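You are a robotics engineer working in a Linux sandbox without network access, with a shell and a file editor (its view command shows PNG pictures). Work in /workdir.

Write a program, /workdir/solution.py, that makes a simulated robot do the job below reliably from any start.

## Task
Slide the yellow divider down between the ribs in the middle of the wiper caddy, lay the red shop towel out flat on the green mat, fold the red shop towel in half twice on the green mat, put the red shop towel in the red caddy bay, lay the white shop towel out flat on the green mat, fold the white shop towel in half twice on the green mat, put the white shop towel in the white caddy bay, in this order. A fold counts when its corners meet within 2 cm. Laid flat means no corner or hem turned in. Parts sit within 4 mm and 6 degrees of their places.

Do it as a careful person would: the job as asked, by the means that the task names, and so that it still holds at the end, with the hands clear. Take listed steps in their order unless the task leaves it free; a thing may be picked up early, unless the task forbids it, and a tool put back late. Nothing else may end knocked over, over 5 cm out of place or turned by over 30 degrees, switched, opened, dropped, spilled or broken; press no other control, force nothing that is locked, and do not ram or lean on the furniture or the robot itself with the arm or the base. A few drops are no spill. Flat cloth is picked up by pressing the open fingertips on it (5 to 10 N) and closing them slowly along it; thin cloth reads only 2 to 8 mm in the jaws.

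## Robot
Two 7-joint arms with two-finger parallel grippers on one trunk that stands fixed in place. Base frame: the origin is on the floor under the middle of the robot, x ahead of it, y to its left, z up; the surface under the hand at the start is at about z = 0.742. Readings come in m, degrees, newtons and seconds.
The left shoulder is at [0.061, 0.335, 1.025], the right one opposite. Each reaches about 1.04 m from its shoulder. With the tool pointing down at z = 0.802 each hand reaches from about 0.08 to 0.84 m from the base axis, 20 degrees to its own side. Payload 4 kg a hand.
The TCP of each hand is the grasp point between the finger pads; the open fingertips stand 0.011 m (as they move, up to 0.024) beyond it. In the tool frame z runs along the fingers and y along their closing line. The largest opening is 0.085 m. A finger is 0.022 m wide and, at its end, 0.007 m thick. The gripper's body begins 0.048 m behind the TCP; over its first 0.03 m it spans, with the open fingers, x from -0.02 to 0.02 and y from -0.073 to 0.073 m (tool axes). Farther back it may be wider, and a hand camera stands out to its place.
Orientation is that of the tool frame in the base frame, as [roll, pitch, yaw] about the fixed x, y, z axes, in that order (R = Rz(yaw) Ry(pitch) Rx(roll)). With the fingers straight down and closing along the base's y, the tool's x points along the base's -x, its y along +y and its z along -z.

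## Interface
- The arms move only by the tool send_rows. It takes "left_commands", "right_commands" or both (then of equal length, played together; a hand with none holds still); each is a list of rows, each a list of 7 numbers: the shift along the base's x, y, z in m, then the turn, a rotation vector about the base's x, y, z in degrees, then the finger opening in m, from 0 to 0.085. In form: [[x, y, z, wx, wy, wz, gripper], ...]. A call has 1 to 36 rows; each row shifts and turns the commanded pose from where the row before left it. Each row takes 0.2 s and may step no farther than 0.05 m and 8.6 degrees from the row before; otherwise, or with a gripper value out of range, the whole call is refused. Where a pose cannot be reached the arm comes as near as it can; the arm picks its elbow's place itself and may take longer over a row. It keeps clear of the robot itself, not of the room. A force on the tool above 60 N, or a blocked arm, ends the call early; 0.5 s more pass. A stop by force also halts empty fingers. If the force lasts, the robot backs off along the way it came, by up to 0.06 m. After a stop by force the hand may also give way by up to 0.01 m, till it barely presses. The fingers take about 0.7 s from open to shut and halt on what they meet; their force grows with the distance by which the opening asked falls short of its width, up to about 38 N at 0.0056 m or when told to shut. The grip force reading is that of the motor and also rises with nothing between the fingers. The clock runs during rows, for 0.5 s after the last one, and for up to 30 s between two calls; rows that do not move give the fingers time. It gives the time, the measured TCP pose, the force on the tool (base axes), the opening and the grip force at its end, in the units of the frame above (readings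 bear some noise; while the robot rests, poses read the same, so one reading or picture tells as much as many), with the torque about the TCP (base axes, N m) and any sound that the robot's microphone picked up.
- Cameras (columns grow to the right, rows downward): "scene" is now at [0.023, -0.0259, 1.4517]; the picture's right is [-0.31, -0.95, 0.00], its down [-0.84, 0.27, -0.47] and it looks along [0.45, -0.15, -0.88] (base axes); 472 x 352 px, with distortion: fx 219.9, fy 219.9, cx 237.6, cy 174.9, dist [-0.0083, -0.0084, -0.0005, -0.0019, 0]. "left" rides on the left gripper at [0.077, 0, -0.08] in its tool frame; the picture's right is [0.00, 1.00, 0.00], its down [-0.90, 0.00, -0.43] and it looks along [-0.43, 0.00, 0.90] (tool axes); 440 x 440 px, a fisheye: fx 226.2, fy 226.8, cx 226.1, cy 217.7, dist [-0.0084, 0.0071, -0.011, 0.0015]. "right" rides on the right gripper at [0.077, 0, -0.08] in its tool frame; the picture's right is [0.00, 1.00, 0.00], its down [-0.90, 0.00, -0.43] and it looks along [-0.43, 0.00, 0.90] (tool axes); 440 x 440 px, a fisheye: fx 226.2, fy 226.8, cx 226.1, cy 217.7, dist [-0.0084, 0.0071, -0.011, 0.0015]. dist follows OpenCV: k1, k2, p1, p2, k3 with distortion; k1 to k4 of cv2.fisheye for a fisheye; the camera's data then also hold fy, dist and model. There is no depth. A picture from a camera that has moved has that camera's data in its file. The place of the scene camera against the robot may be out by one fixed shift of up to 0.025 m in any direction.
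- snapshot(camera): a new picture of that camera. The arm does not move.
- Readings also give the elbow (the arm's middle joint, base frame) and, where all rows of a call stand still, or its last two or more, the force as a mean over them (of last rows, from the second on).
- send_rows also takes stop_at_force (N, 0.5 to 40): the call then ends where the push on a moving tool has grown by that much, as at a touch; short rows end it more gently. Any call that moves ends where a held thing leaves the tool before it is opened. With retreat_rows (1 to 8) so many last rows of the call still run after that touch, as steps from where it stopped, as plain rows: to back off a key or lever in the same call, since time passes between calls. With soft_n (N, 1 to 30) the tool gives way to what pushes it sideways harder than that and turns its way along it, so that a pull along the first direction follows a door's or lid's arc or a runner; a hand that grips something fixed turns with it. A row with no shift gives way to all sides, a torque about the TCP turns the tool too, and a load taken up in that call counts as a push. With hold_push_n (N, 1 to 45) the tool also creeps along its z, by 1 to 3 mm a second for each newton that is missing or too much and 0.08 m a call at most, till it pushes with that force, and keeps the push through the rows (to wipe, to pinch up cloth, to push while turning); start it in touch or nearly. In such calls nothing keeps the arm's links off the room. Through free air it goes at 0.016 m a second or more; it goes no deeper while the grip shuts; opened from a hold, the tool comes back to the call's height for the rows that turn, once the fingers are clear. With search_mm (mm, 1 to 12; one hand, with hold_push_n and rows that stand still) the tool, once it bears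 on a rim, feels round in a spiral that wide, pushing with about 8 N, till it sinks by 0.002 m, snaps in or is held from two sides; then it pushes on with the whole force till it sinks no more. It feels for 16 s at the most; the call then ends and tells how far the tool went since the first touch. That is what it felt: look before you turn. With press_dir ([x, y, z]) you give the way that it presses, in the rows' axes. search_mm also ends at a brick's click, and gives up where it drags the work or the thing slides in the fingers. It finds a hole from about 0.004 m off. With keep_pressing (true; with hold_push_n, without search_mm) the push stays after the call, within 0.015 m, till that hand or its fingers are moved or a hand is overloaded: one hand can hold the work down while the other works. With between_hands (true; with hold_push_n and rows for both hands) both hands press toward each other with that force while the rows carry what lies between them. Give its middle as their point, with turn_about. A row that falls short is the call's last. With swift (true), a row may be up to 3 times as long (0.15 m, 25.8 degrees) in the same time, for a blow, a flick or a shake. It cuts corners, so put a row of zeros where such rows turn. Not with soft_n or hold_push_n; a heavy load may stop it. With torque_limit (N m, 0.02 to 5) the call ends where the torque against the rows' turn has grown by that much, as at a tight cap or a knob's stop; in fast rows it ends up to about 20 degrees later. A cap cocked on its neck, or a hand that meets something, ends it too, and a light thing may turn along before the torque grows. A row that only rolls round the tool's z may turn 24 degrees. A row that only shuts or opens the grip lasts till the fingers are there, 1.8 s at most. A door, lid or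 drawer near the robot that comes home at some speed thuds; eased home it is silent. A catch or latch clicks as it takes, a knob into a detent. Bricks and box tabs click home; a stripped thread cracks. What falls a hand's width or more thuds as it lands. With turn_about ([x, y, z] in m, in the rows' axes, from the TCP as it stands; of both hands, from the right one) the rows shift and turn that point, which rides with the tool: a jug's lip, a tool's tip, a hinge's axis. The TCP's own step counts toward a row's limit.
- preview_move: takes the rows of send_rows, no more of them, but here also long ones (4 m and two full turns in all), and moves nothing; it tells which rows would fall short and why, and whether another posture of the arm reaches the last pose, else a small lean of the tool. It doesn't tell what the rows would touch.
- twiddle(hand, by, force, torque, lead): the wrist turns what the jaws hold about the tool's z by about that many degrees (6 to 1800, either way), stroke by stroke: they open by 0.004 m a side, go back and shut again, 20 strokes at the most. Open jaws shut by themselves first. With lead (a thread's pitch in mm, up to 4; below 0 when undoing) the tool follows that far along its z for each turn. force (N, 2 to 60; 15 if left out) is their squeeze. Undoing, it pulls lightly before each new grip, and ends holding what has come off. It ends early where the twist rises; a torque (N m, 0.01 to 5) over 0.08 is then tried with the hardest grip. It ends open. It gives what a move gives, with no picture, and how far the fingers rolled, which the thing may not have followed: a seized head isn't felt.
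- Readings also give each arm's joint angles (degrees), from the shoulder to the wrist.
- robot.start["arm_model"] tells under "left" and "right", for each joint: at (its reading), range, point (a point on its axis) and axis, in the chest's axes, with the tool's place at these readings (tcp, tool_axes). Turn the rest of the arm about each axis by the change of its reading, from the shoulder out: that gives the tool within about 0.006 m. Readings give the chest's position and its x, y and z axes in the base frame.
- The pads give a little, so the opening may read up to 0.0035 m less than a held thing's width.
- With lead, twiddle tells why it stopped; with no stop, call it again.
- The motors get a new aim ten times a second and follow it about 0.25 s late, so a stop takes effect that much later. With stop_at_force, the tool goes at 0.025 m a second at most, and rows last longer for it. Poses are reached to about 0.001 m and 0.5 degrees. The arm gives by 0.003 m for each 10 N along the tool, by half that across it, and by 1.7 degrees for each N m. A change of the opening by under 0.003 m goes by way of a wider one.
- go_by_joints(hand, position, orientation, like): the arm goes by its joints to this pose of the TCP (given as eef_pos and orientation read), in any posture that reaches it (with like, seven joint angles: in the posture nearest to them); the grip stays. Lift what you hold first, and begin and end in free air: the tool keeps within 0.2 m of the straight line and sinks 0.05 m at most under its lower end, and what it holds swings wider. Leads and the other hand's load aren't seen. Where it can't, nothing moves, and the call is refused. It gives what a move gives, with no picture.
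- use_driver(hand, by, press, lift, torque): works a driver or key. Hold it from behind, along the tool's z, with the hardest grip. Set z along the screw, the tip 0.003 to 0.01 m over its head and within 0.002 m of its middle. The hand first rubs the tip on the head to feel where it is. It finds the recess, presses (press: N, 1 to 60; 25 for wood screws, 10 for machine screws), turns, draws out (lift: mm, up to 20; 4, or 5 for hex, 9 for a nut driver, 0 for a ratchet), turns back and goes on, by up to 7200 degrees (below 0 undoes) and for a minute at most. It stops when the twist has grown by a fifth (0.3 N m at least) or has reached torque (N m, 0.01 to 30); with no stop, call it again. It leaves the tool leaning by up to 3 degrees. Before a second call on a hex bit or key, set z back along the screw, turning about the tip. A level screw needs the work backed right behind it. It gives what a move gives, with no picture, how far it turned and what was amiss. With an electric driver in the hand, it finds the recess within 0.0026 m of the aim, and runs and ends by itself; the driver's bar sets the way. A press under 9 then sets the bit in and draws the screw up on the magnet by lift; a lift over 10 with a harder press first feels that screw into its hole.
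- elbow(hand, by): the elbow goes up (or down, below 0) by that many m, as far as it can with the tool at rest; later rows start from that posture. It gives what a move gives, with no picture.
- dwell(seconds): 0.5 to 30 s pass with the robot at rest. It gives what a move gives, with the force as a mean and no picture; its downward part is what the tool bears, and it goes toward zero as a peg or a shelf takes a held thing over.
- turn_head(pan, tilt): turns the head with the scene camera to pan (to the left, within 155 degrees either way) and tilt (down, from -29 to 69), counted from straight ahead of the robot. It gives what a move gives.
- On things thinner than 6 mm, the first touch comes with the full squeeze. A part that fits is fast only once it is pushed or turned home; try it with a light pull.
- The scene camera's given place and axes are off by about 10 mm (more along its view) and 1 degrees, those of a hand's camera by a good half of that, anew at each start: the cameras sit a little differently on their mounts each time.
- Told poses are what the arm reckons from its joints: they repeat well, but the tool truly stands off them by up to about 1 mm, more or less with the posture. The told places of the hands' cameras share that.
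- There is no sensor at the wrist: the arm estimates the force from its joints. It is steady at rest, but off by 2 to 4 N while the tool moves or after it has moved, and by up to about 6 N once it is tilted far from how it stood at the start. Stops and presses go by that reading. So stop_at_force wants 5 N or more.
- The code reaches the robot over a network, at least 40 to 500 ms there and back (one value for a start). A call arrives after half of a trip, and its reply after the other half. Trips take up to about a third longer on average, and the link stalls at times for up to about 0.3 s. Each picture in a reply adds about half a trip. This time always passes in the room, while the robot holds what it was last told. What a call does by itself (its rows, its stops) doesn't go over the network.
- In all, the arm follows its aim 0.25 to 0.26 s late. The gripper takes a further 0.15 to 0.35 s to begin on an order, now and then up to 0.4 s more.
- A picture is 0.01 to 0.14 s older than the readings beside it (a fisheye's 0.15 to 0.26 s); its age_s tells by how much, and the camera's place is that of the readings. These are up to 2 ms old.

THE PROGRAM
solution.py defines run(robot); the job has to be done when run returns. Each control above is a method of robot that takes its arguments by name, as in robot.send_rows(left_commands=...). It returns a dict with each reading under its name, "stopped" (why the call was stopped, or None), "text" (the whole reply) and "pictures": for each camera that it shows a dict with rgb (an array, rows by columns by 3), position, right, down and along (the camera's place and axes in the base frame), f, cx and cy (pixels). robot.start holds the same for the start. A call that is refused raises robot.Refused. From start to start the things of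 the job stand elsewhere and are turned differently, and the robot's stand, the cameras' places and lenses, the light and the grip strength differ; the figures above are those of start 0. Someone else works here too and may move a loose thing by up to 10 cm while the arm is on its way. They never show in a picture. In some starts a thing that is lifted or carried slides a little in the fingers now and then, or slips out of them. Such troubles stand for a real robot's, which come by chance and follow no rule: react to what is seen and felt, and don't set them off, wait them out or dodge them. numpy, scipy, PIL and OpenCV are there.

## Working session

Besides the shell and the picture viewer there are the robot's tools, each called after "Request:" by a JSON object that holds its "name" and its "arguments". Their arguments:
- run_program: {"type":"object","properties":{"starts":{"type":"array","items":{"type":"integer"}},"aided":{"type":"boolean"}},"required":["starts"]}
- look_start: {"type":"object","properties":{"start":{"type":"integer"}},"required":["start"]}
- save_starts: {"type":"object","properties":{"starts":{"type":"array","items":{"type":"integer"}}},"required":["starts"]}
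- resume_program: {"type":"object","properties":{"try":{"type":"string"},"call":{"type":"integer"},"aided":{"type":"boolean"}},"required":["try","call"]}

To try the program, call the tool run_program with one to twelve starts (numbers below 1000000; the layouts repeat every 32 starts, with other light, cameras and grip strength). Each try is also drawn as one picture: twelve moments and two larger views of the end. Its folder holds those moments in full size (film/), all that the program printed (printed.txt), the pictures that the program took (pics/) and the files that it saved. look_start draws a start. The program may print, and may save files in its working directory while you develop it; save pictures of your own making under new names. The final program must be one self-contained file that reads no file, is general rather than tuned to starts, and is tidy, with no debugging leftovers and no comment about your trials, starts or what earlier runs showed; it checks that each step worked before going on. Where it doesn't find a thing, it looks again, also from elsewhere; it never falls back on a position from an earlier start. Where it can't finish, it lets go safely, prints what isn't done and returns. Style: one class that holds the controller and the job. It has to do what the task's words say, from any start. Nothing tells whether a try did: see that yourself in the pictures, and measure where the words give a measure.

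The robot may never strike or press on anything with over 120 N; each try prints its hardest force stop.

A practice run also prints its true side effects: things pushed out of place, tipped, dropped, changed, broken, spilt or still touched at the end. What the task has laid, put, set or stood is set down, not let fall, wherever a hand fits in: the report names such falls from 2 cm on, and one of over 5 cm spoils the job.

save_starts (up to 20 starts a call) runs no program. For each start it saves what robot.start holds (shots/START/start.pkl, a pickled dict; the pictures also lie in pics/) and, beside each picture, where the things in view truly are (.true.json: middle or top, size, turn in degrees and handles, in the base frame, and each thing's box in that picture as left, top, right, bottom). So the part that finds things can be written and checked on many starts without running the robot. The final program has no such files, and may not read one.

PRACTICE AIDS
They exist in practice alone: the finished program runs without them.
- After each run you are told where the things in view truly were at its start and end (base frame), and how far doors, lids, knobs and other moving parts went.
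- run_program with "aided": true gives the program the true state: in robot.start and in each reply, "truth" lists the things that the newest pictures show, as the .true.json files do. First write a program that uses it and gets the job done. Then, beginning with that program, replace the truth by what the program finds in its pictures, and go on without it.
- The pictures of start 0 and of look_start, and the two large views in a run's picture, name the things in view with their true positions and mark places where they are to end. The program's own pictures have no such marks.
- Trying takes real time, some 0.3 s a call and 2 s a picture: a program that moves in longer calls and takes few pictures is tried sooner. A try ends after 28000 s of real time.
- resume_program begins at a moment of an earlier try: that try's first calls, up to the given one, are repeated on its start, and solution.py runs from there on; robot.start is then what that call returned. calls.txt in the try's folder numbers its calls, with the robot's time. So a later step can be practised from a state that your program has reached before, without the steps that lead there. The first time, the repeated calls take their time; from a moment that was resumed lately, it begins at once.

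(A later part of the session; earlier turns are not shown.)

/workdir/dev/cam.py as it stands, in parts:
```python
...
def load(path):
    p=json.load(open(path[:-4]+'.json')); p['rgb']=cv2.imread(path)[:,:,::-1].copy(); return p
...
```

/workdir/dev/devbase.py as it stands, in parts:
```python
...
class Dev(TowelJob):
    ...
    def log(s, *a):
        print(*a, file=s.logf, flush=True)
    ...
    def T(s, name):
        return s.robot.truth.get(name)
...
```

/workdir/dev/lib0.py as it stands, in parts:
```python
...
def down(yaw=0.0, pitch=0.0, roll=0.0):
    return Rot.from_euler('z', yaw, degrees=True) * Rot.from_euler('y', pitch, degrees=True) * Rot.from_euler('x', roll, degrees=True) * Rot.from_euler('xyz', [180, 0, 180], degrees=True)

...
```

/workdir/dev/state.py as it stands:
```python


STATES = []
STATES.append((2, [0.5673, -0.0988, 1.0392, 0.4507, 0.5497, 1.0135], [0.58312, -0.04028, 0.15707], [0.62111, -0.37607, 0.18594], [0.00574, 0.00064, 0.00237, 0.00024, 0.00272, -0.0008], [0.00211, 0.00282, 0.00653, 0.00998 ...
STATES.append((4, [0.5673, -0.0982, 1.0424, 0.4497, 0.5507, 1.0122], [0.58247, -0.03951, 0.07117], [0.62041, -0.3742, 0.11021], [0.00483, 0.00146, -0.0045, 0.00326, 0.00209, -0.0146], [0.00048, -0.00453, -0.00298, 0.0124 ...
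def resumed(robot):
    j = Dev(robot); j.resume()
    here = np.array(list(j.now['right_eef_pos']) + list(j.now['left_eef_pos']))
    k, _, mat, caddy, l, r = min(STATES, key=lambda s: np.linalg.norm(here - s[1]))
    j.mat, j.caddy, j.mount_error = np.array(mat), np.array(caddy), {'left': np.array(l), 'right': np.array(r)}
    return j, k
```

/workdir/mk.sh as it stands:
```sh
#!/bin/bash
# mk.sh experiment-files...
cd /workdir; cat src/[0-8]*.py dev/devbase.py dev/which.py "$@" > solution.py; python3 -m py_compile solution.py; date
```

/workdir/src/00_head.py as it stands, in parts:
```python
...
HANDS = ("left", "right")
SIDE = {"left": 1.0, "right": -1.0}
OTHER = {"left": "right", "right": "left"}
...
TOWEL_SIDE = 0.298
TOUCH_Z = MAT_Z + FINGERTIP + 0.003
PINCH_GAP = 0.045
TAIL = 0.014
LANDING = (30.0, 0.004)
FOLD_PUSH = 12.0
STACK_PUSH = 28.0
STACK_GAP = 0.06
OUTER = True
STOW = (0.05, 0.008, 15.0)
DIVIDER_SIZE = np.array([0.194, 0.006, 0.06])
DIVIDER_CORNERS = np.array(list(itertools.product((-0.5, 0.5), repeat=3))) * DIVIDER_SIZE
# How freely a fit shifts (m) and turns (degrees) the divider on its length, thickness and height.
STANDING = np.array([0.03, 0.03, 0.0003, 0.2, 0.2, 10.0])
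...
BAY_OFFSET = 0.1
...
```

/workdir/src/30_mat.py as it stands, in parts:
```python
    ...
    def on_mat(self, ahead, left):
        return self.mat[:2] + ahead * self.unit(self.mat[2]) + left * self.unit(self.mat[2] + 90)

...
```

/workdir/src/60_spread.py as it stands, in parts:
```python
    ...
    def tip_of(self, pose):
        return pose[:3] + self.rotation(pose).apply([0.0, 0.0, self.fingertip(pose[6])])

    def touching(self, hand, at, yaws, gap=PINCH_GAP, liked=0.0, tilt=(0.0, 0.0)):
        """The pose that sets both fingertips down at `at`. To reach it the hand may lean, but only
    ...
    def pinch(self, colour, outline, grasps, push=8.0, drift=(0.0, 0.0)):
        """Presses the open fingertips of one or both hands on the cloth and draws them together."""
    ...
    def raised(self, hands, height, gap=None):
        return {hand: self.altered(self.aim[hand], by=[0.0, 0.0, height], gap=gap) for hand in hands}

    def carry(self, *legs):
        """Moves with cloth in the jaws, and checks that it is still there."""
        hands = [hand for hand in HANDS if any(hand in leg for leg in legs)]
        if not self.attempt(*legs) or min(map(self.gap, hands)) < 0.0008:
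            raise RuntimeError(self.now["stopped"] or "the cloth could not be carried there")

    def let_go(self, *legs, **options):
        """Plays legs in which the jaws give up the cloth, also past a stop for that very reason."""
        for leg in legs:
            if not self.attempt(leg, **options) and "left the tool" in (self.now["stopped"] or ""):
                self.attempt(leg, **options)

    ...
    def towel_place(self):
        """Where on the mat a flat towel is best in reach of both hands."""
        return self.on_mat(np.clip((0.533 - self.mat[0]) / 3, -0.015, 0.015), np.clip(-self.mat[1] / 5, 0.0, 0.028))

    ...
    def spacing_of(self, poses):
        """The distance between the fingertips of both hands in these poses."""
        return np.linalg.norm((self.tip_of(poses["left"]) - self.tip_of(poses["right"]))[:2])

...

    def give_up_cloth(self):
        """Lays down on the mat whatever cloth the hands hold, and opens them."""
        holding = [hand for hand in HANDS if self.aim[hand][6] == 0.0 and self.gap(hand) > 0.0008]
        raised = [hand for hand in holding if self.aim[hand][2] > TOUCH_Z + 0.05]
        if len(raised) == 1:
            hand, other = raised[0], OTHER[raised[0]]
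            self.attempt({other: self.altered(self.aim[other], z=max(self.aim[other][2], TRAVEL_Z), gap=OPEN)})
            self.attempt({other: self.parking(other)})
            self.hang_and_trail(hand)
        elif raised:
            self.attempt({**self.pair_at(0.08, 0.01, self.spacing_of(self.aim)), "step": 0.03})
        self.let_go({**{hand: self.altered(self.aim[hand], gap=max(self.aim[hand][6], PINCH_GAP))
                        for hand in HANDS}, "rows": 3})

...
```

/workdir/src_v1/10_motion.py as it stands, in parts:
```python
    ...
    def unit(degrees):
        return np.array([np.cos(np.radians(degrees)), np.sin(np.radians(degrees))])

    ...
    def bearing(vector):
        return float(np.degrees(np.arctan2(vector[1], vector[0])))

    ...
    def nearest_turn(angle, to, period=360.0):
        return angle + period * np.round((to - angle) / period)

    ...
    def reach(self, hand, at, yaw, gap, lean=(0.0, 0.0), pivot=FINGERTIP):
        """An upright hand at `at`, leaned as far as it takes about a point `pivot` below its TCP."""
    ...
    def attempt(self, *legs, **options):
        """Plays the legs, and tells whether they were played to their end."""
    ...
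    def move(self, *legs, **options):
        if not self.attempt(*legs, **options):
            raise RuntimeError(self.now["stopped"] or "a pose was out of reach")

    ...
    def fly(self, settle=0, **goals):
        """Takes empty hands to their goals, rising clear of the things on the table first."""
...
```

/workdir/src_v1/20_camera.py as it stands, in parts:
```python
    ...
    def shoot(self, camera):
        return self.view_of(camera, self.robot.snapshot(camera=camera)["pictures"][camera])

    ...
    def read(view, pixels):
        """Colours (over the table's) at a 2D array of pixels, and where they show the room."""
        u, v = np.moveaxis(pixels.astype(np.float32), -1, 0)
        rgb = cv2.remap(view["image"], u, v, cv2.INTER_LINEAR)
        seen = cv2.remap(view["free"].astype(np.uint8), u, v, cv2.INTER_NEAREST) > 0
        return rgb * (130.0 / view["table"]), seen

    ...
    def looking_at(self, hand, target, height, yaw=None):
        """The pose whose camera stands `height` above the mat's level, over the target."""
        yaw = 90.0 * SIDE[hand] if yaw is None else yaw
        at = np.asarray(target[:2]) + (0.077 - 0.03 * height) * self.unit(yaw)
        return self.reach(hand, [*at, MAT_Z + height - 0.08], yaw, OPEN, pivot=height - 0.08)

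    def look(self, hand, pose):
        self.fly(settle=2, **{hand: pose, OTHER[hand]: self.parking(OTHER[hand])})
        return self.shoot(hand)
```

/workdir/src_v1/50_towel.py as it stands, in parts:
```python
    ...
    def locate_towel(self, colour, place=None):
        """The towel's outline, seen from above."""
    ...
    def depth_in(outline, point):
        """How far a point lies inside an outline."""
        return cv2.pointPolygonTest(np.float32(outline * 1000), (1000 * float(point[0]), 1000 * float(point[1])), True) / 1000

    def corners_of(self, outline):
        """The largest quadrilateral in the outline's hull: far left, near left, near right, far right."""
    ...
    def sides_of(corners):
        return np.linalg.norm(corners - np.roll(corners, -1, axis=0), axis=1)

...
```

View /workdir/pics/m.png

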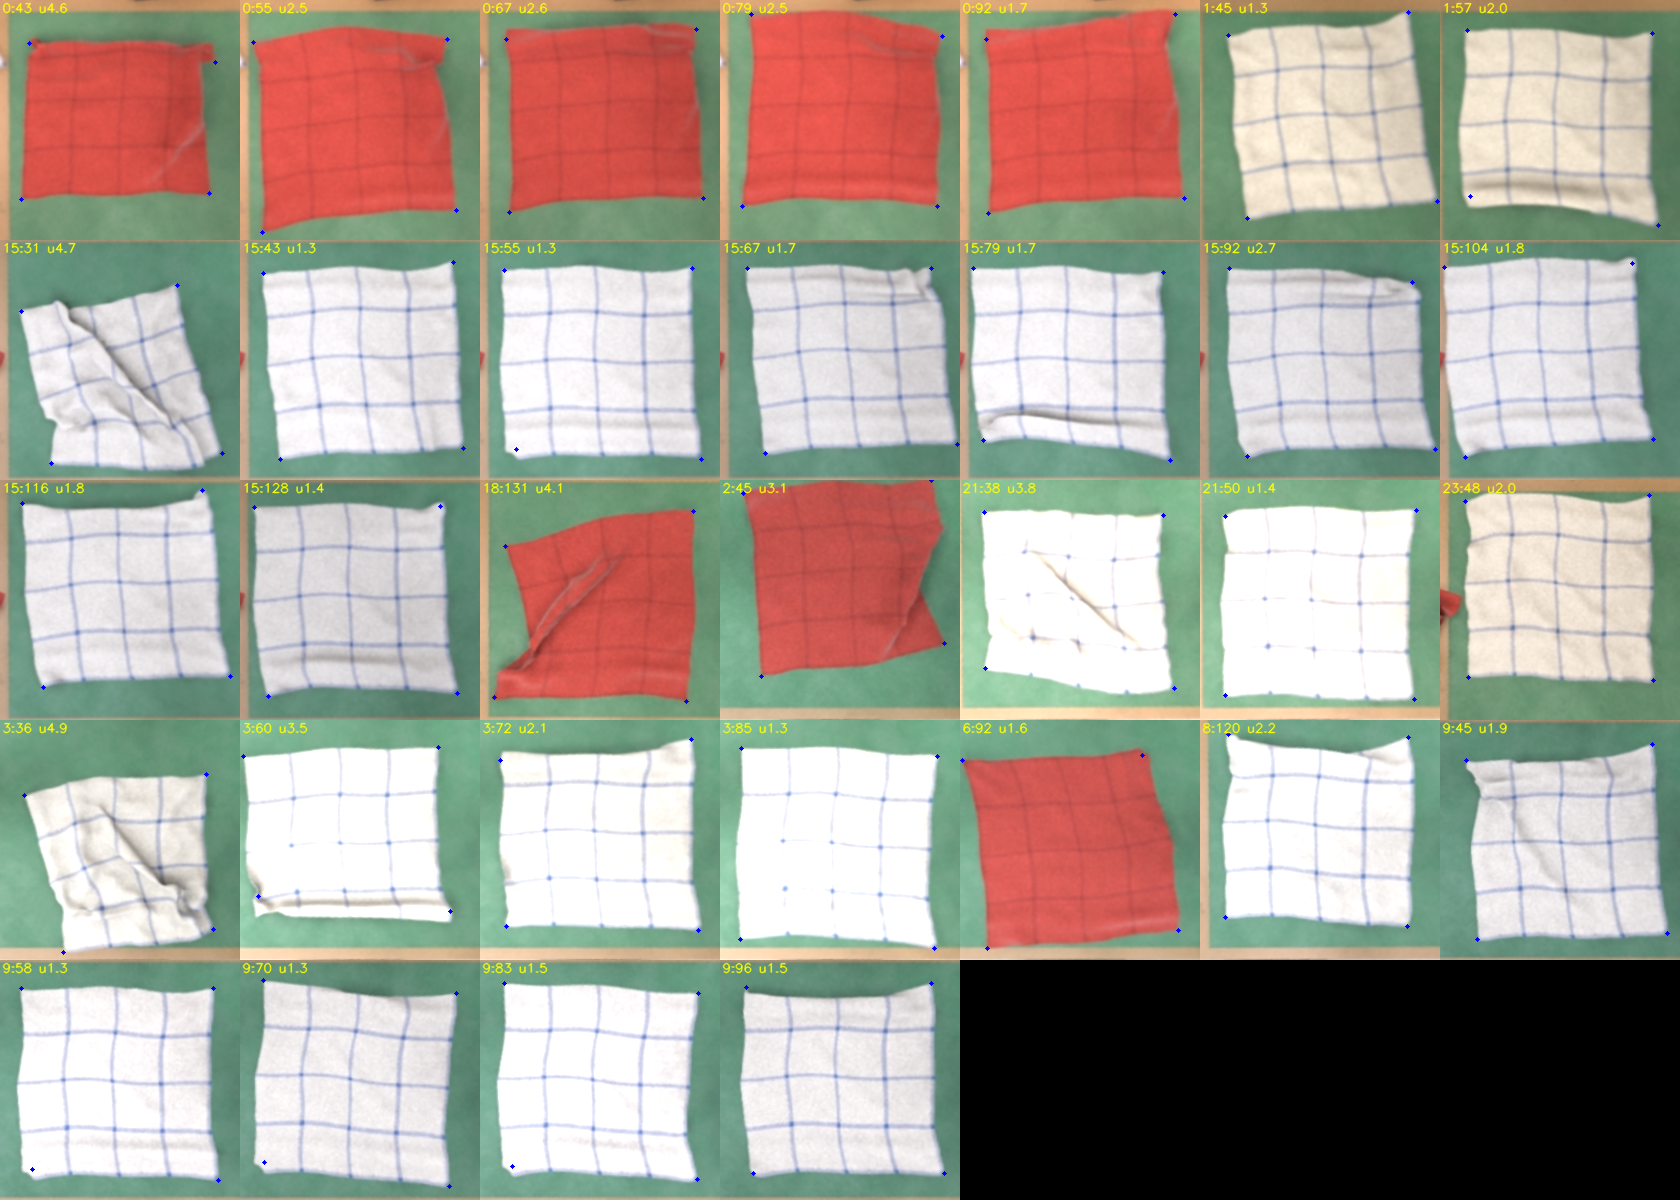

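```bash
cd /workdir; cut -c1-200 runs/020_start4/log.txt | head -40; echo; cut -c1-200 runs/024_start0/log.txt | head -60; cat dev/e15.py; cut -c1-400 runs/019_start4/log.txt | sed -n 4,8p
```

```text
[1] t=205.4 unwind<scan | l0 [0.4498, 0.5501, 1.012] F=[-1.5, 1.1, -0.1] gap=85.2 g=0.1 j7=120
[2] t=209.4 unwind<scan | r0 [0.4494, -0.5501, 1.0124] F=[-0.5, -0.8, 0.3] gap=84.8 g=0.0 j7=120
every row is in reach
SCAN (0.57, -0.03) 90 0:ok 9:ok 15:ok 21:ok 30:ok
SCAN (0.57, -0.03) 60 0:ok 9:ok 15:ok 21:ok 30:ok
SCAN (0.57, -0.03) 45 0:ok 9:ok 15:ok 21:ok 30:5 its end 0.04
SCAN (0.57, -0.03) 120 0:ok 9:ok 15:ok 21:ok 30:ok
SCAN (0.57, -0.03) 135 0:ok 9:ok 15:ok 21:ok 30:5joint 40.029
SCAN (0.57, -0.03) 150 0:ok 9:ok 15:5 its end 0.032 21:5stretched0.065 30:5 its end 0.107
SCAN (0.57, -0.03) 180 0:5 its end 0.019 9:5 its end 0.081 15:5 its end 0.118 21:4joint 40.028 30:4 its end 0.071
every row is in reach
SCAN (0.56, -0.16) 90 0:ok 9:ok 15:ok 21:ok 30:ok
SCAN (0.56, -0.16) 60 0:ok 9:ok 15:ok 21:ok 30:ok
SCAN (0.56, -0.16) 45 0:ok 9:5 its end 0.017 15:5 its end 0.032 21:5 its end 0.048 30:5 its end 0.074
SCAN (0.56, -0.16) 120 0:ok 9:ok 15:ok 21:ok 30:ok
SCAN (0.56, -0.16) 135 0:ok 9:ok 15:ok 21:ok 30:5 its end 0.012
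SCAN (0.56, -0.16) 150 0:ok 9:ok 15:ok 21:5joint 40.026 30:5 its end 0.075
SCAN (0.56, -0.16) 180 0:5other arm0.026 9:5 its end 0.015 15:5 its end 0.057 21:5 its end 0.092 30:4 its end 0.035
every row is in reach
SCAN (0.48, -0.16) 90 0:ok 9:ok 15:ok 21:ok 30:ok
SCAN (0.48, -0.16) 60 0:ok 9:ok 15:ok 21:ok 30:ok
SCAN (0.48, -0.16) 45 0:ok 9:ok 15:ok 21:ok 30:5 its end 0.007
SCAN (0.48, -0.16) 120 0:ok 9:ok 15:ok 21:ok 30:ok
SCAN (0.48, -0.16) 135 0:ok 9:ok 15:ok 21:ok 30:ok
SCAN (0.48, -0.16) 150 0:ok 9:ok 15:ok 21:ok 30:ok
SCAN (0.48, -0.16) 180 0:ok 9:ok 15:ok 21:ok 30:5 its end 0.052
[3] t=222.6 fly<look | l14 [0.4498, 0.5501, 1.012] F=[-2.2, -0.9, -1.3] gap=85.2 g=0.0 j7=120 | r14 [0.5679, -0.0977, 1.0418] F=[0.1, 0.1, 0.4] gap=84.8 g=0.1 j7=61
[4] shoot right look
   TRUTH seen red [[0.488, 0.111, 0.744], [0.526, -0.186, 0.746], [0.518, -0.187, 0.743], [0.495, 0.112, 0.743]] open 0.52 top 0.759
[5] t=226.5 fly<pinch | l15 [0.4498, 0.55, 1.0119] F=[-0.7, 1.4, 0.3] gap=85.2 g=0.0 j7=120 | r15 [0.5769, -0.0291, 0.8279] F=[-1.0, -1.0, 0.2] gap=69.9 g=0.1 j7=139
[6] shoot right still_there
[7] t=228.4 pinch<one_hand | r6 [0.5776, -0.0291, 0.7684] F=[-1.1, -0.8, 0.4] gap=69.9 g=0.2 j7=137
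[8] t=238.6 squeeze<pinch | r27 [0.581, -0.026, 0.7677] F=[-0.2, -0.5, 16.3] gap=2.3 g=37.2 j7=137
   TRUTH pinched red [[0.492, 0.084, 0.744], [0.528, -0.148, 0.746], [0.523, -0.167, 0.743], [0.498, 0.088, 0.743]] open 0.43 top 0.772
[10] t=246.6 carry<one_hand | l36 [0.5722, 0.35, 0.9018] F=[-2.0, -1.1, -0.3] gap=85.2 g=0.1 j7=-44 | r36 [0.5769, 0.0611, 0.9223] F=[-0.5, 0.1, -0.5] gap=2.3 g=37.0 j7=137
[11] t=247.4 carry<one_hand | l1 [0.5771, 0.3424, 0.8974] F=[-1.9, -0.9, -2.8] gap=85.2 g=0.1 j7=-50 | r1 [0.5768, 0.0611, 0.9224] F=[-0.8, -0.1, 0.0] gap=2.3 g=36.7 j7=137
   TRUTH hang red [[0.5, 0.072, 0.779], [0.522, 0.031, 0.778], [0.518, 0.036, 0.754], [0.513, 0.064, 0.771]] open 0.09 top 0.926
[15] t=251.2 carry<one_hand | r14 [0.5779, -0.0785, 0.7786] F=[0.1, 0.3, 6.8] gap=2.3 g=37.6 j7=140
   TRUTH down red [[0.491, 0.033, 0.743], [0.515, 0.022, 0.743], [0.52, 0.038, 0.747], [0.506, 0.04, 0.75]] open 0.23 top 0.782
[17] t=260.2 one_hand<run | r13 [0.577, -0.1391, 0.8297] F=[-0.2, 0.6, -0.8] gap=22.0 g=0.0 j7=145

[1] t=2.9 unwind<run | l0 [0.4497, 0.5507, 1.0117] F=[0.1, -1.6, 2.2] gap=85.1 g=0.3 j7=120
[2] t=7.0 unwind<run | r0 [0.4495, -0.55, 1.0123] F=[1.1, 1.5, 0.2] gap=85.1 g=0.1 j7=120
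SCAN 0.483 -0.19 F1 -90: ok | F1 90: ok | F2 270 -6: ok | F2 270 0: ok | F2 90 30: ok | F2 90 24: ok
SCAN 0.483 -0.04 F1 -90: ok | F1 90: ok | F2 270 -6: ok | F2 270 0: ok | F2 90 30: ok | F2 90 24: ok
SCAN 0.583 -0.19 F1 -90: ok | F1 90: 8other arm0.028 | F2 270 -6: ok | F2 270 0: ok | F2 90 30: ok | F2 90 24: ok
SCAN 0.583 0.01 F1 -90: ok | F1 90: 8other arm0.006 | F2 270 -6: ok | F2 270 0: ok | F2 90 30: ok | F2 90 24: ok
SCAN 0.533 -0.09 F1 -90: ok | F1 90: ok | F2 270 -6: ok | F2 270 0: ok | F2 90 30: ok | F2 90 24: ok


def run(robot):
    import re
    j = Dev(robot)
    for h in HANDS: j.unwind(h)
    home = dict(j.aim)
    def check(legs):
        j.aim = dict(home)
        tr = {h: [home[h]] for h in HANDS}
        for n, leg in enumerate(legs):
            for h in HANDS: tr[h] += list(np.linspace(tr[h][-1], leg[h], 7 if n == 0 else 2))[1:]
        t = robot.preview_move(**{h + '_commands': j.rows_of(tr[h]) for h in HANDS})['text']
        m = re.findall(r'row (\d+): ([a-z 0-9]+)[^;]*; short by ([\d.]+) m and ([\d.]+)', t)
        return 'ok' if not m else ','.join(f'{a}{b[-9:]}{c}' for a, b, c, d in m[:3])
    for x, y in ((0.483, -0.19), (0.483, -0.04), (0.583, -0.19), (0.583, 0.01), (0.533, -0.09)):
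        j.mat = np.array([x, y, 0.0]); out = []
        for heading in (-90, 90):
            c, e = j.towel_place(), j.strip_place()
            g = {h: j.touching(h, c - SIDE[h] * np.array([0.135, 0]), [0.0]) for h in HANDS}
            P = lambda a, z: {h: j.reach(h, [*(e - SIDE[h] * np.array([0.135, 0]) + a * j.unit(heading)), TOUCH_Z + z], 0.0, 0.0) for h in HANDS}
            out.append(f'F1 {heading}: ' + check([{h: j.altered(g[h], z=TRAVEL_Z) for h in HANDS}, g, P(-0.11, 0.155), P(0.02, 0.03), P(0.08, 0.008), P(0.08, 0.07)]))
        for yaw, lean in ((270, -6), (270, 0), (90, 30), (90, 24)):
            g = {h: j.touching(h, e + SIDE[h] * np.array([0, 0.055]), [yaw * SIDE[h]], 0.06, lean) for h in HANDS}
            P = lambda a, z: {h: j.reach(h, [*(e + SIDE[h] * np.array([0, 0.056]) + a * j.unit(0)), TOUCH_Z + z], yaw * SIDE[h], 0.0, lean * j.unit(yaw * SIDE[h])) for h in HANDS}
            out.append(f'F2 {yaw} {lean}: ' + check([{h: j.altered(g[h], by=[0, 0.1 * SIDE[h], 0.1]) for h in HANDS}, g, P(-0.11, 0.155), P(0.02, 0.03), P(0.08, 0.008), P(0.08, 0.07)]))
        j.log('SCAN', x, y, ' | '.join(out))
{'left': array([ 0.514 , -0.0356,  0.7704,  5.422 , -8.9597, -0.8504,  0.07  ]), 'right': array([   0.6296,   -0.0246,    0.7704, -174.578 ,    8.9597,    0.8504,    0.07  ])}
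[3] t=210.6 fly<pinch | l18 [0.5132, -0.0237, 0.8751] F=[-1.3, 0.2, -1.5] gap=70.5 g=0.1 j7=107 | r18 [0.6283, -0.0247, 0.8723] F=[-0.8, 0.2, 0.7] gap=69.9 g=0.1 j7=-24 !! left hand out of reach, approached as far as the arm can: row 15 (row 15: the arm would meet the other arm; short by 0.011 m and 2.0 degrees)
[4] t=212.1 fly<pinch | l2 [0.5133, -0.0234, 0.8951] F=[-1.8, 0.5, -1.2] gap=70.5 g=0.0 j7=108 | r2 [0.6287, -0.025, 0.9114] F=[-0.4, 0.3, 0.0] gap=69.9 g=0.0 j7=-24 !! left hand out of reach, approached as far as the arm can: row 1 (row 1: the arm would meet the other arm; short by 0.018 m and 0.0 degrees)
[5] t=215.2 unwind<fly | l0 [0.45, 0.5506, 1.0117] F=[-0.9, 0.1, 0.0] gap=70.5 g=0.0 j7=120
[6] t=223.2 unwind<fly | r0 [0.4499, -0.5498, 1.0114] F=[0.1, 0.9, -0.1] gap=69.9 g=0.0 j7=119
```

```bash
cd /workdir; grep -n -A28 "^def scan" runs/020_start4/solution.py; python3 - <<'E'
import pickle
s=pickle.load(open('/workdir/shots/0/start.pkl','rb'))
m=s['arm_model']
for h in ('left','right'):
    x=m[h]; print(h, {k:(v if k!='joints' else '') for k,v in x.items()} if isinstance(x,dict) else '')
    for jn in (x['joints'] if 'joints' in x else []): print(jn)
E
grep -h "squeeze<pinch" runs/025_start{3,8,23}/log.txt | cut -c1-200 | awk 'NR%3==0' | head -20
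```

```text
1209:def scan(j):
1210-    import re
1211-    for h in HANDS: j.unwind(h)
1212-    for centre in ((0.57, -0.03), (0.56, -0.16), (0.48, -0.16)):
1213-        for along in (90, 60, 45, 120, 135, 150, 180):
1214-            out = []
1215-            for lean in (0, 9, 15, 21, 30):
1216-                rows = {}
1217-                for h in HANDS:
1218-                    at = np.array(centre) + SIDE[h] * 0.059 * j.unit(along)
1219-                    yaw = along + 180 if h == 'left' else along - 360
1220-                    if along > 115: yaw = along - 180 if h == 'left' else along - 360
1221-                    if along < 65: yaw = along + 180 if h == 'left' else along
1222-                    pose = np.r_[at, MAT_Z + 0.003, yaw, -lean * j.unit(yaw), 0.07]
1223-                    pose[:3] -= j.rotation(pose).apply([0, 0, FINGERTIP])
1224-                    out_ = j.altered(pose, by=np.r_[SIDE[h] * 0.1 * j.unit(along), 0.1])
1225-                    rows[h + '_commands'] = j.rows_of(list(np.linspace(j.aim[h], out_, 6)) + [pose])
1226-                t = j.robot._r.preview_move(**rows)['text']
1227-                if lean == 0 and along == 90: j.log(t)
1228-                m = re.findall(r'row (\d+): ([a-z 0-9]+)[^;]*; short by ([\d.]+) m and ([\d.]+)', t)
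1229-                out.append(str(lean) + ':' + ('ok' if not m else ','.join(f'{a}{b[-9:]}{c}' for a, b, c, d in m[-1:])))
1230-            j.log('SCAN', centre, along, *out)
1231-def run(robot):
1232-    j, k = resumed(robot)
1233-    colour = ('red', 'white')[k % 2]
1234-    try:
1235-        scan(j)
1236-        o = j.locate_towel(colour, j.towel_place())
1237-        one_hand(j, colour, o, 0.07, 15)
left {'at': [14.17, 20.95, -23.47, 79.1, 8.35, 81.67, 142.47], 'range': [[-175.0, 175.0], [-126.0, 126.0], [-175.0, 175.0], [2.0, 145.0], [-175.0, 175.0], [-117.0, 117.0], [-175.0, 175.0]], 'point': [[0.06, 0.33, -0.1284], [0.0613, 0.3352, 0.0], [0.1358, 0.323, 0.1965], [0.205, 0.2995, 0.3939], [0.365, 0.169, 0.3645], [0.4481, 0.1051, 0.3491], [0.448, 0.1052, 0.1816]], 'axis': [[0.0, 0.0, -1.0], [0.2447, 0.9696, 0.0], [0.3466, -0.0875, 0.9339], [0.5852, 0.7983, -0.1424], [0.7854, -0.6017, -0.1454], [0.6083, 0.7937, 0.0014], [0.0005, 0.0013, -1.0]], 'slides': [False, False, False, False, False, False, False], 'tcp': [0.4481, 0.1054, 0.0396], 'tool_axes': [[-1.0, -0.0012, -0.0005], [-0.0012, 1.0, 0.0013], [0.0005, 0.0013, -1.0]]}
right {'at': [-35.28, 31.53, -75.01, 82.02, 30.36, 89.08, 142.22], 'range': [[-175.0, 175.0], [-126.0, 126.0], [-175.0, 175.0], [2.0, 145.0], [-175.0, 175.0], [-117.0, 117.0], [-175.0, 175.0]], 'point': [[0.06, -0.33, -0.1284], [0.0569, -0.3344, 0.0], [0.143, -0.4031, 0.1793], [0.2295, -0.4623, 0.3618], [0.3909, -0.3302, 0.3618], [0.4744, -0.2652, 0.3602], [0.4744, -0.265, 0.1927]], 'axis': [[0.0, 0.0, 1.0], [0.5776, 0.8163, 0.0], [-0.4269, 0.3021, -0.8523], [-0.5227, 0.6867, 0.5052], [-0.7901, -0.6128, 0.0156], [-0.6129, 0.7902, -0.0001], [-0.0005, -0.0002, 1.0]], 'slides': [False, False, False, False, False, False, False], 'tcp': [0.4745, -0.265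, 0.0507], 'tool_axes': [[-1.0, -0.0004, -0.0005], [-0.0004, 1.0, 0.0002], [0.0005, 0.0002, -1.0]]}
[40] t=105.8 squeeze<pinch | l20 [0.6065, 0.0923, 0.7674] F=[1.1, 0.5, 7.3] gap=2.0 g=45.2 j7=61 | r20 [0.6299, -0.1563, 0.7671] F=[0.7, -0.5, 8.5] gap=1.6 g=45.0 j7=72
[76] t=222.1 squeeze<pinch | l20 [0.4688, 0.0941, 0.7674] F=[-0.5, 0.3, 9.0] gap=2.0 g=44.9 j7=46 | r20 [0.4636, -0.1719, 0.769] F=[1.0, 2.2, 7.8] gap=4.0 g=5.1 j7=48
[101] t=298.5 squeeze<pinch | l20 [0.4429, -0.0278, 0.7673] F=[1.1, 1.8, 12.9] gap=2.0 g=44.6 j7=107 | r20 [0.7048, -0.0328, 0.7672] F=[-0.8, -1.2, 12.4] gap=2.0 g=44.8 j7=143
[128] t=372.8 squeeze<pinch | r24 [0.5984, -0.0361, 0.7678] F=[4.8, -0.4, 19.1] gap=3.2 g=45.1 j7=46
[26] t=52.8 squeeze<pinch | l20 [0.5609, 0.0454, 0.7662] F=[0.7, 1.2, 5.5] gap=8.3 g=25.2 j7=109
[48] t=122.2 squeeze<pinch | l4 [0.5008, -0.0927, 0.7671] F=[0.1, 1.2, 4.4] gap=1.9 g=25.6 j7=20
[74] t=202.6 squeeze<pinch | l22 [0.5638, -0.0223, 0.7693] F=[-4.6, 1.6, 30.5] gap=8.0 g=15.7 j7=74 | r22 [0.5673, -0.1127, 0.7694] F=[-5.0, -1.3, 31.3] gap=8.0 g=13.3 j7=85
[100] t=276.7 squeeze<pinch | l20 [0.7071, 0.1002, 0.7654] F=[-1.4, 1.8, 9.4] gap=1.9 g=26.3 j7=12
[124] t=355.6 squeeze<pinch | l20 [0.4819, -0.0338, 0.7676] F=[0.5, 0.1, 8.3] gap=6.7 g=8.9 j7=37 | r20 [0.4695, -0.2844, 0.7686] F=[2.5, 1.3, 7.4] gap=6.7 g=10.6 j7=61
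[138] t=403.5 squeeze<pinch | l20 [0.4466, -0.164, 0.7671] F=[0.1, 4.7, 11.4] gap=3.2 g=3.5 j7=105 | r20 [0.7017, -0.1521, 0.7673] F=[0.2, 0.0, 11.1] gap=4.5 g=2.5 j7=146
[153] t=520.4 squeeze<pinch | l4 [0.5637, -0.0437, 0.7335] F=[-0.5, 3.1, 19.3] gap=88.0 g=0.2 j7=71 | r4 [0.5715, -0.1049, 0.7341] F=[5.6, -6.5, 16.0] gap=88.0 g=0.0 j7=79
[35] t=86.7 squeeze<pinch | l20 [0.5175, -0.0238, 0.7671] F=[-1.8, 0.9, 8.7] gap=2.0 g=30.4 j7=50 | r20 [0.5859, -0.2436, 0.7673] F=[2.0, 0.3, 8.6] gap=8.0 g=30.3 j7=65
[65] t=183.0 squeeze<pinch | l20 [0.376, -0.1679, 0.767] F=[0.5, 1.4, 11.6] gap=2.0 g=31.0 j7=101 | r20 [0.6333, -0.1697, 0.767] F=[0.8, 0.0, 12.2] gap=3.2 g=5.7 j7=128
[92] t=250.9 squeeze<pinch | r20 [0.5463, -0.0845, 0.7679] F=[2.1, -0.9, 11.9] gap=3.2 g=30.8 j7=39
[126] t=353.1 squeeze<pinch | l20 [0.3937, -0.0856, 0.767] F=[2.9, -0.4, 8.1] gap=2.4 g=15.6 j7=-9 | r20 [0.4979, -0.3235, 0.7675] F=[-1.3, -0.6, 8.3] gap=2.0 g=30.7 j7=-32
```

```bash
cd /workdir; cp -r src src_v2; cat > src/70_fold.py <<'E'

    # ------------------------------------------------------------------ folding

    def lift_by_line(self, colour, outline, ends, insets, turn, gap, push):
        """Pinches the towel at both ends of a line across it; gives the hands' spacing. `turn` is
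        90 with the hands' cameras between them, and 270 with the cameras outside."""
        along = self.bearing(ends[0] - ends[1])
        grasps = {}
        for hand, end, inset in zip(HANDS, ends, insets):
            at = end + (self.depth_in(outline, end) - inset) * SIDE[hand] * self.unit(along)
            grasps[hand] = self.touching(hand, at, [along - 90 + turn * SIDE[hand]], gap)
        self.pinch(colour, outline, grasps, push)
        self.carry({**self.raised(HANDS, 0.08), "step": 0.02})
        return self.spacing_of(grasps)

    def lay_folded(self, middle, along, turn, spacing, gap):
        """Lays down the two halves that hang from the hands, with the fold toward the robot."""
        heading, drop = self.unit(along + 90), (TOWEL_SIDE - gap) / 2
        fold = middle + (TOWEL_SIDE / 4 - gap / 2) * heading

        def poses(ahead, height, tilt, opening=0.0):
            return {hand: self.reach(hand, [*(fold + ahead * heading + SIDE[hand] * spacing / 2 * self.unit(along)),
                                            TOUCH_Z + height], along - 90 + turn * SIDE[hand], opening, tilt * heading)
                    for hand in HANDS}

        self.carry({**poses(-drop - 0.022, drop + 0.03, 0), "step": 0.025}, {"rows": 3})
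        self.phase('hanging')
        self.carry({**poses(-drop - 0.012, drop + 0.002, 0), "step": 0.02},
                   {**poses(-drop / 2, drop / 2 + 0.01, 15), "step": 0.015},
                   {**poses(-0.015, 0.025, 30), "step": 0.015}, {**poses(0.0, 0.006, 30), "step": 0.01})
        self.phase('laid')
        self.let_go({**poses(0.0, 0.009, 30, 0.021), "rows": 3, "ramp": True},
                    {**poses(0.028, 0.042, 30, 0.021), "step": 0.01})

    def fold_once(self, colour, outline):
        """Halves the flat towel, and lays the strip askew so that both hands can take its middle."""
        far_left, near_left, near_right, far_right = self.corners_of(outline)
        ends = (far_left + near_left) / 2, (far_right + near_right) / 2
        spacing = self.lift_by_line(colour, outline, ends, (0.014, 0.014), 90, PINCH_GAP, FOLD_PUSH)
        self.lay_folded(self.strip_place(), self.mat[2] + STRIP_BEARING, 90, spacing + 0.007, PINCH_GAP)

    def strip_place(self):
        return self.on_mat(np.clip((0.533 - self.mat[0]) / 4, -0.012, 0.012), np.clip(-0.06 - self.mat[1], -0.04, 0.04))

    def quarter_place(self):
        return self.on_mat(np.clip(0.565 - self.mat[0], -0.08, 0.08), np.clip(-0.03 - self.mat[1], 0.0, 0.09))

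    def fold_again(self, colour, outline):
        """Halves the strip, and lays it square with the first fold toward the caddy."""
        corners = self.corners_of(outline)
        sides = self.sides_of(corners)
        middles = ((corners + np.roll(corners, -1, axis=0)) / 2)[int(sides[1::2].sum() > sides[::2].sum())::2]
        ends = sorted(middles, key=lambda point: -point[1])
        spacing = self.lift_by_line(colour, outline, ends, STACK_INSETS, 270, STACK_GAP, STACK_PUSH)
        self.lay_folded(self.quarter_place(), self.mat[2] + 90, 270, spacing + STACK_STRETCH, STACK_GAP)

    # ------------------------------------------------------------------ stowing

    def bay(self, colour):
        return self.caddy[:2] + BAY_OFFSET * (1 if colour == "red" else -1) * self.unit(self.caddy[2])

    def stow(self, colour, outline):
        """Takes the folded towel by its closed edge and draws it over the caddy's rim into its bay."""
        _, _, near, far = self.corners_of(outline)
        outward = self.unit(self.bearing(far - near) - 90)
        edge = (near + far) / 2
        at = edge + (self.depth_in(outline, edge) + 0.008 - PINCH_GAP / 2) * outward
        grasp = self.touching("right", at, [self.bearing(far - near)], tilt=3.0 * outward)
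        self.pinch(colour, outline, {"right": grasp}, 12.0, -(PINCH_GAP / 2 - 0.003) * outward)
        heading = self.nearest_turn(self.caddy[2], -90.0, 90)

        def pose(ahead, height, tilt, gap=0.0):
            return {"right": self.reach("right", [*(self.bay(colour) + ahead * self.unit(heading)), TOUCH_Z + height],
                                        heading + 90, gap, tilt * self.unit(heading))}

        start = self.tip_of(self.aim["right"])[:2] + 0.02 * outward
        self.carry({"right": self.reach("right", [*start, TOUCH_Z + 0.012], grasp[3], 0.0, 30 * outward), "step": 0.01},
                   {**pose(-0.175, 0.015, 30), "step": 0.015})
        self.phase('lined')
        self.carry({**pose(-0.15, 0.055, 30), "step": 0.015},
                   {**pose(-0.08, 0.055, 30), "step": 0.015}, {**pose(0.0, 0.045, 30), "step": 0.015},
                   {**pose(0.048, 0.02, 15), "step": 0.01}, {**pose(0.053, 0.008, 15), "step": 0.01})
        self.phase('laid')
        self.let_go({**pose(0.053, 0.01, 15, 0.022), "rows": 3, "ramp": True}, {**pose(0.07, 0.06, 15, 0.022), "step": 0.01})
E
python3 - <<'E'
import re
p='/workdir/src/00_head.py'; s=open(p).read()
s=s.replace('''TAIL = 0.014
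LANDING = (30.0, 0.004)
FOLD_PUSH = 12.0
STACK_PUSH = 28.0
STACK_GAP = 0.06
OUTER = True
STOW = (0.05, 0.008, 15.0)
''','''TAIL = 0.014
LANDING = (30.0, 0.004)
FOLD_PUSH = 8.0
STACK_PUSH = 18.0
STACK_GAP = 0.06
STACK_INSETS = (0.013, 0.018)
STACK_STRETCH = 0.004
STRIP_BEARING = 147.0
STROKE_PUSH = 6.0
''')
open(p,'w').write(s)
p='/workdir/src/60_spread.py'; s=open(p).read()
s=s.replace('''    def give_up_cloth(self):''','''    def smooth(self, ends, stroking=HANDS):
        """Strokes the towel out to both ends of a diagonal, each hand while the other holds it down."""
        along = self.bearing(ends[0] - ends[1])
        lacking = max(np.sqrt(2) * TOWEL_SIDE - np.linalg.norm(ends[0] - ends[1]), 0.0)

        def tip(hand, out, height):
            at = ends[HANDS.index(hand)] + SIDE[hand] * out * self.unit(along)
            return self.reach(hand, [*at, TOUCH_Z + height], 90 * SIDE[hand], 0.0)

        self.fly(**{hand: tip(hand, -0.055, 0.025) for hand in HANDS})
        for hand in stroking:
            other = OTHER[hand]
            self.move({other: tip(other, -0.055, 0.02)} if hand != stroking[0] else {other: self.aim[other]},
                      {other: tip(other, -0.055, -0.007), hand: tip(hand, -0.055, -0.001), "step": 0.008})
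            self.attempt({hand: tip(hand, -0.055, -0.001), "rows": 2},
                         {hand: tip(hand, lacking + 0.012, -0.001), "step": 0.008},
                         hold_push_n=STROKE_PUSH, press_dir=[0.0, 0.0, -1.0])
            self.move({**self.raised([hand], 0.02), "step": 0.02})

    def give_up_cloth(self):''')
open(p,'w').write(s)
E
cat > dev/phase.py <<'E'

def corners_log(j, colour, tag):
    t = j.T(colour + ' shop towel'); c = np.array(t['own_corners']) * 1000
    d = sorted(np.linalg.norm(a - b) for a, b in itertools.combinations(c, 2))
    j.log('   PHASE', tag, colour, 'd', np.round(d), 'rel', ' '.join(str((p - np.r_[c[:, :2].mean(axis=0), 742]).round().astype(int)) for p in c), 'top', t['top_z'], 'open', t['lies_open'])
    return d
def geo(j, colour, tag):
    t = j.T(colour + ' shop towel'); a = 1000 * np.array(t['own_corners'])
    j.log('   GEO', tag, 'sides', np.linalg.norm(a - np.roll(a, -1, 0), axis=1).round(), 'diag', np.round([np.linalg.norm(a[0] - a[2]), np.linalg.norm(a[1] - a[3])]), 'mid', a.mean(axis=0).round(), 'z', (a[:, 2] - 742).round(), 'top', t['top_z'], 'open', t['lies_open'])
PHASES = 'right'
def _phase(j, tag):
    if PHASES == 'scene': j.robot.snapshot(camera='scene')
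    elif PHASES: j.shoot(PHASES)
    if PHASES: corners_log(j, j.colour, tag)
Dev.phase = _phase
E
cat > dev/e19.py <<'E'

def run(robot):
    j, k = resumed(robot)
    j.colour = colour = 'red'
    try:
        o = j.locate_towel(colour, j.towel_place()); geo(j, colour, 'start')
        j.smooth(j.corners_of(o)[[1, 3]])
        o = j.locate_towel(colour, j.towel_place()); geo(j, colour, 'long')
        j.smooth(j.corners_of(o)[[0, 2]])
        o = j.locate_towel(colour, j.towel_place()); geo(j, colour, 'short')
        j.fold_once(colour, o)
        o = j.locate_towel(colour, j.strip_place()); corners_log(j, colour, 'F1')
        j.fold_again(colour, o)
        o = j.locate_towel(colour, j.quarter_place()); corners_log(j, colour, 'F2')
        j.stow(colour, o)
        j.look('right', j.looking_at('right', j.bay(colour), 0.25)); corners_log(j, colour, 'stowed')
    except Exception:
        j.log(traceback.format_exc())
E
./mk.sh dev/state.py dev/phase.py dev/e19.py
```

```text
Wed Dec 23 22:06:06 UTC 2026
```

Request:
{"name": "resume_program", "arguments": {"try": "015_start2", "call": 91, "aided": true}}

```text
start 2: the program ran to its end; ended at 384 s after 62 calls; force stops 0; side effects: none; picture: runs/030_start2/film.png
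truly, at the start (base frame, m): yellow divider middle [0.848, -0.038, 0.774], turned -89.0 degrees; red shop towel middle [0.525, 0.362, 0.754], its own corners [[0.45, 0.425, 0.747], [0.475, 0.34, 0.766], [0.622, 0.301, 0.741], [0.58, 0.447, 0.741]], 27% lying open; green mat top [0.583, -0.04, 0.742], turned -90.0 degrees; red caddy bay top [0.72, -0.375, 0.744], turned -90.0 degrees; white shop towel middle [0.758, 0.326, 0.751], its own corners [[0.697, 0.214, 0.742], [0.844, 0.247, 0.741], [0.828, 0.402, 0.74], [0.708, 0.394, 0.759]], 33% lying open; white caddy bay top [0.52, -0.375, 0.744], turned -90.0 degrees; wiper caddy middle [0.62, -0.375, 0.762], turned -90.0 degrees
truly, at the end (base frame, m): yellow divider middle [0.848, -0.038, 0.774], turned -89.0 degrees; red shop towel middle [0.713, -0.38, 0.748], its own corners [[0.813, -0.326, 0.745], [0.798, -0.318, 0.745], [0.79, -0.323, 0.748], [0.753, -0.289, 0.745]], 30% lying open; green mat top [0.583, -0.04, 0.742], turned -90.0 degrees; red caddy bay top [0.72, -0.375, 0.744], turned -90.0 degrees; white shop towel middle [0.758, 0.326, 0.751], its own corners [[0.701, 0.207, 0.741], [0.844, 0.247, 0.741], [0.828, 0.402, 0.74], [0.707, 0.394, 0.76]], 34% lying open; white caddy bay top [0.52, -0.375, 0.744], turned -90.0 degrees; wiper caddy middle [0.62, -0.375, 0.762], turned -90.0 degrees
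```

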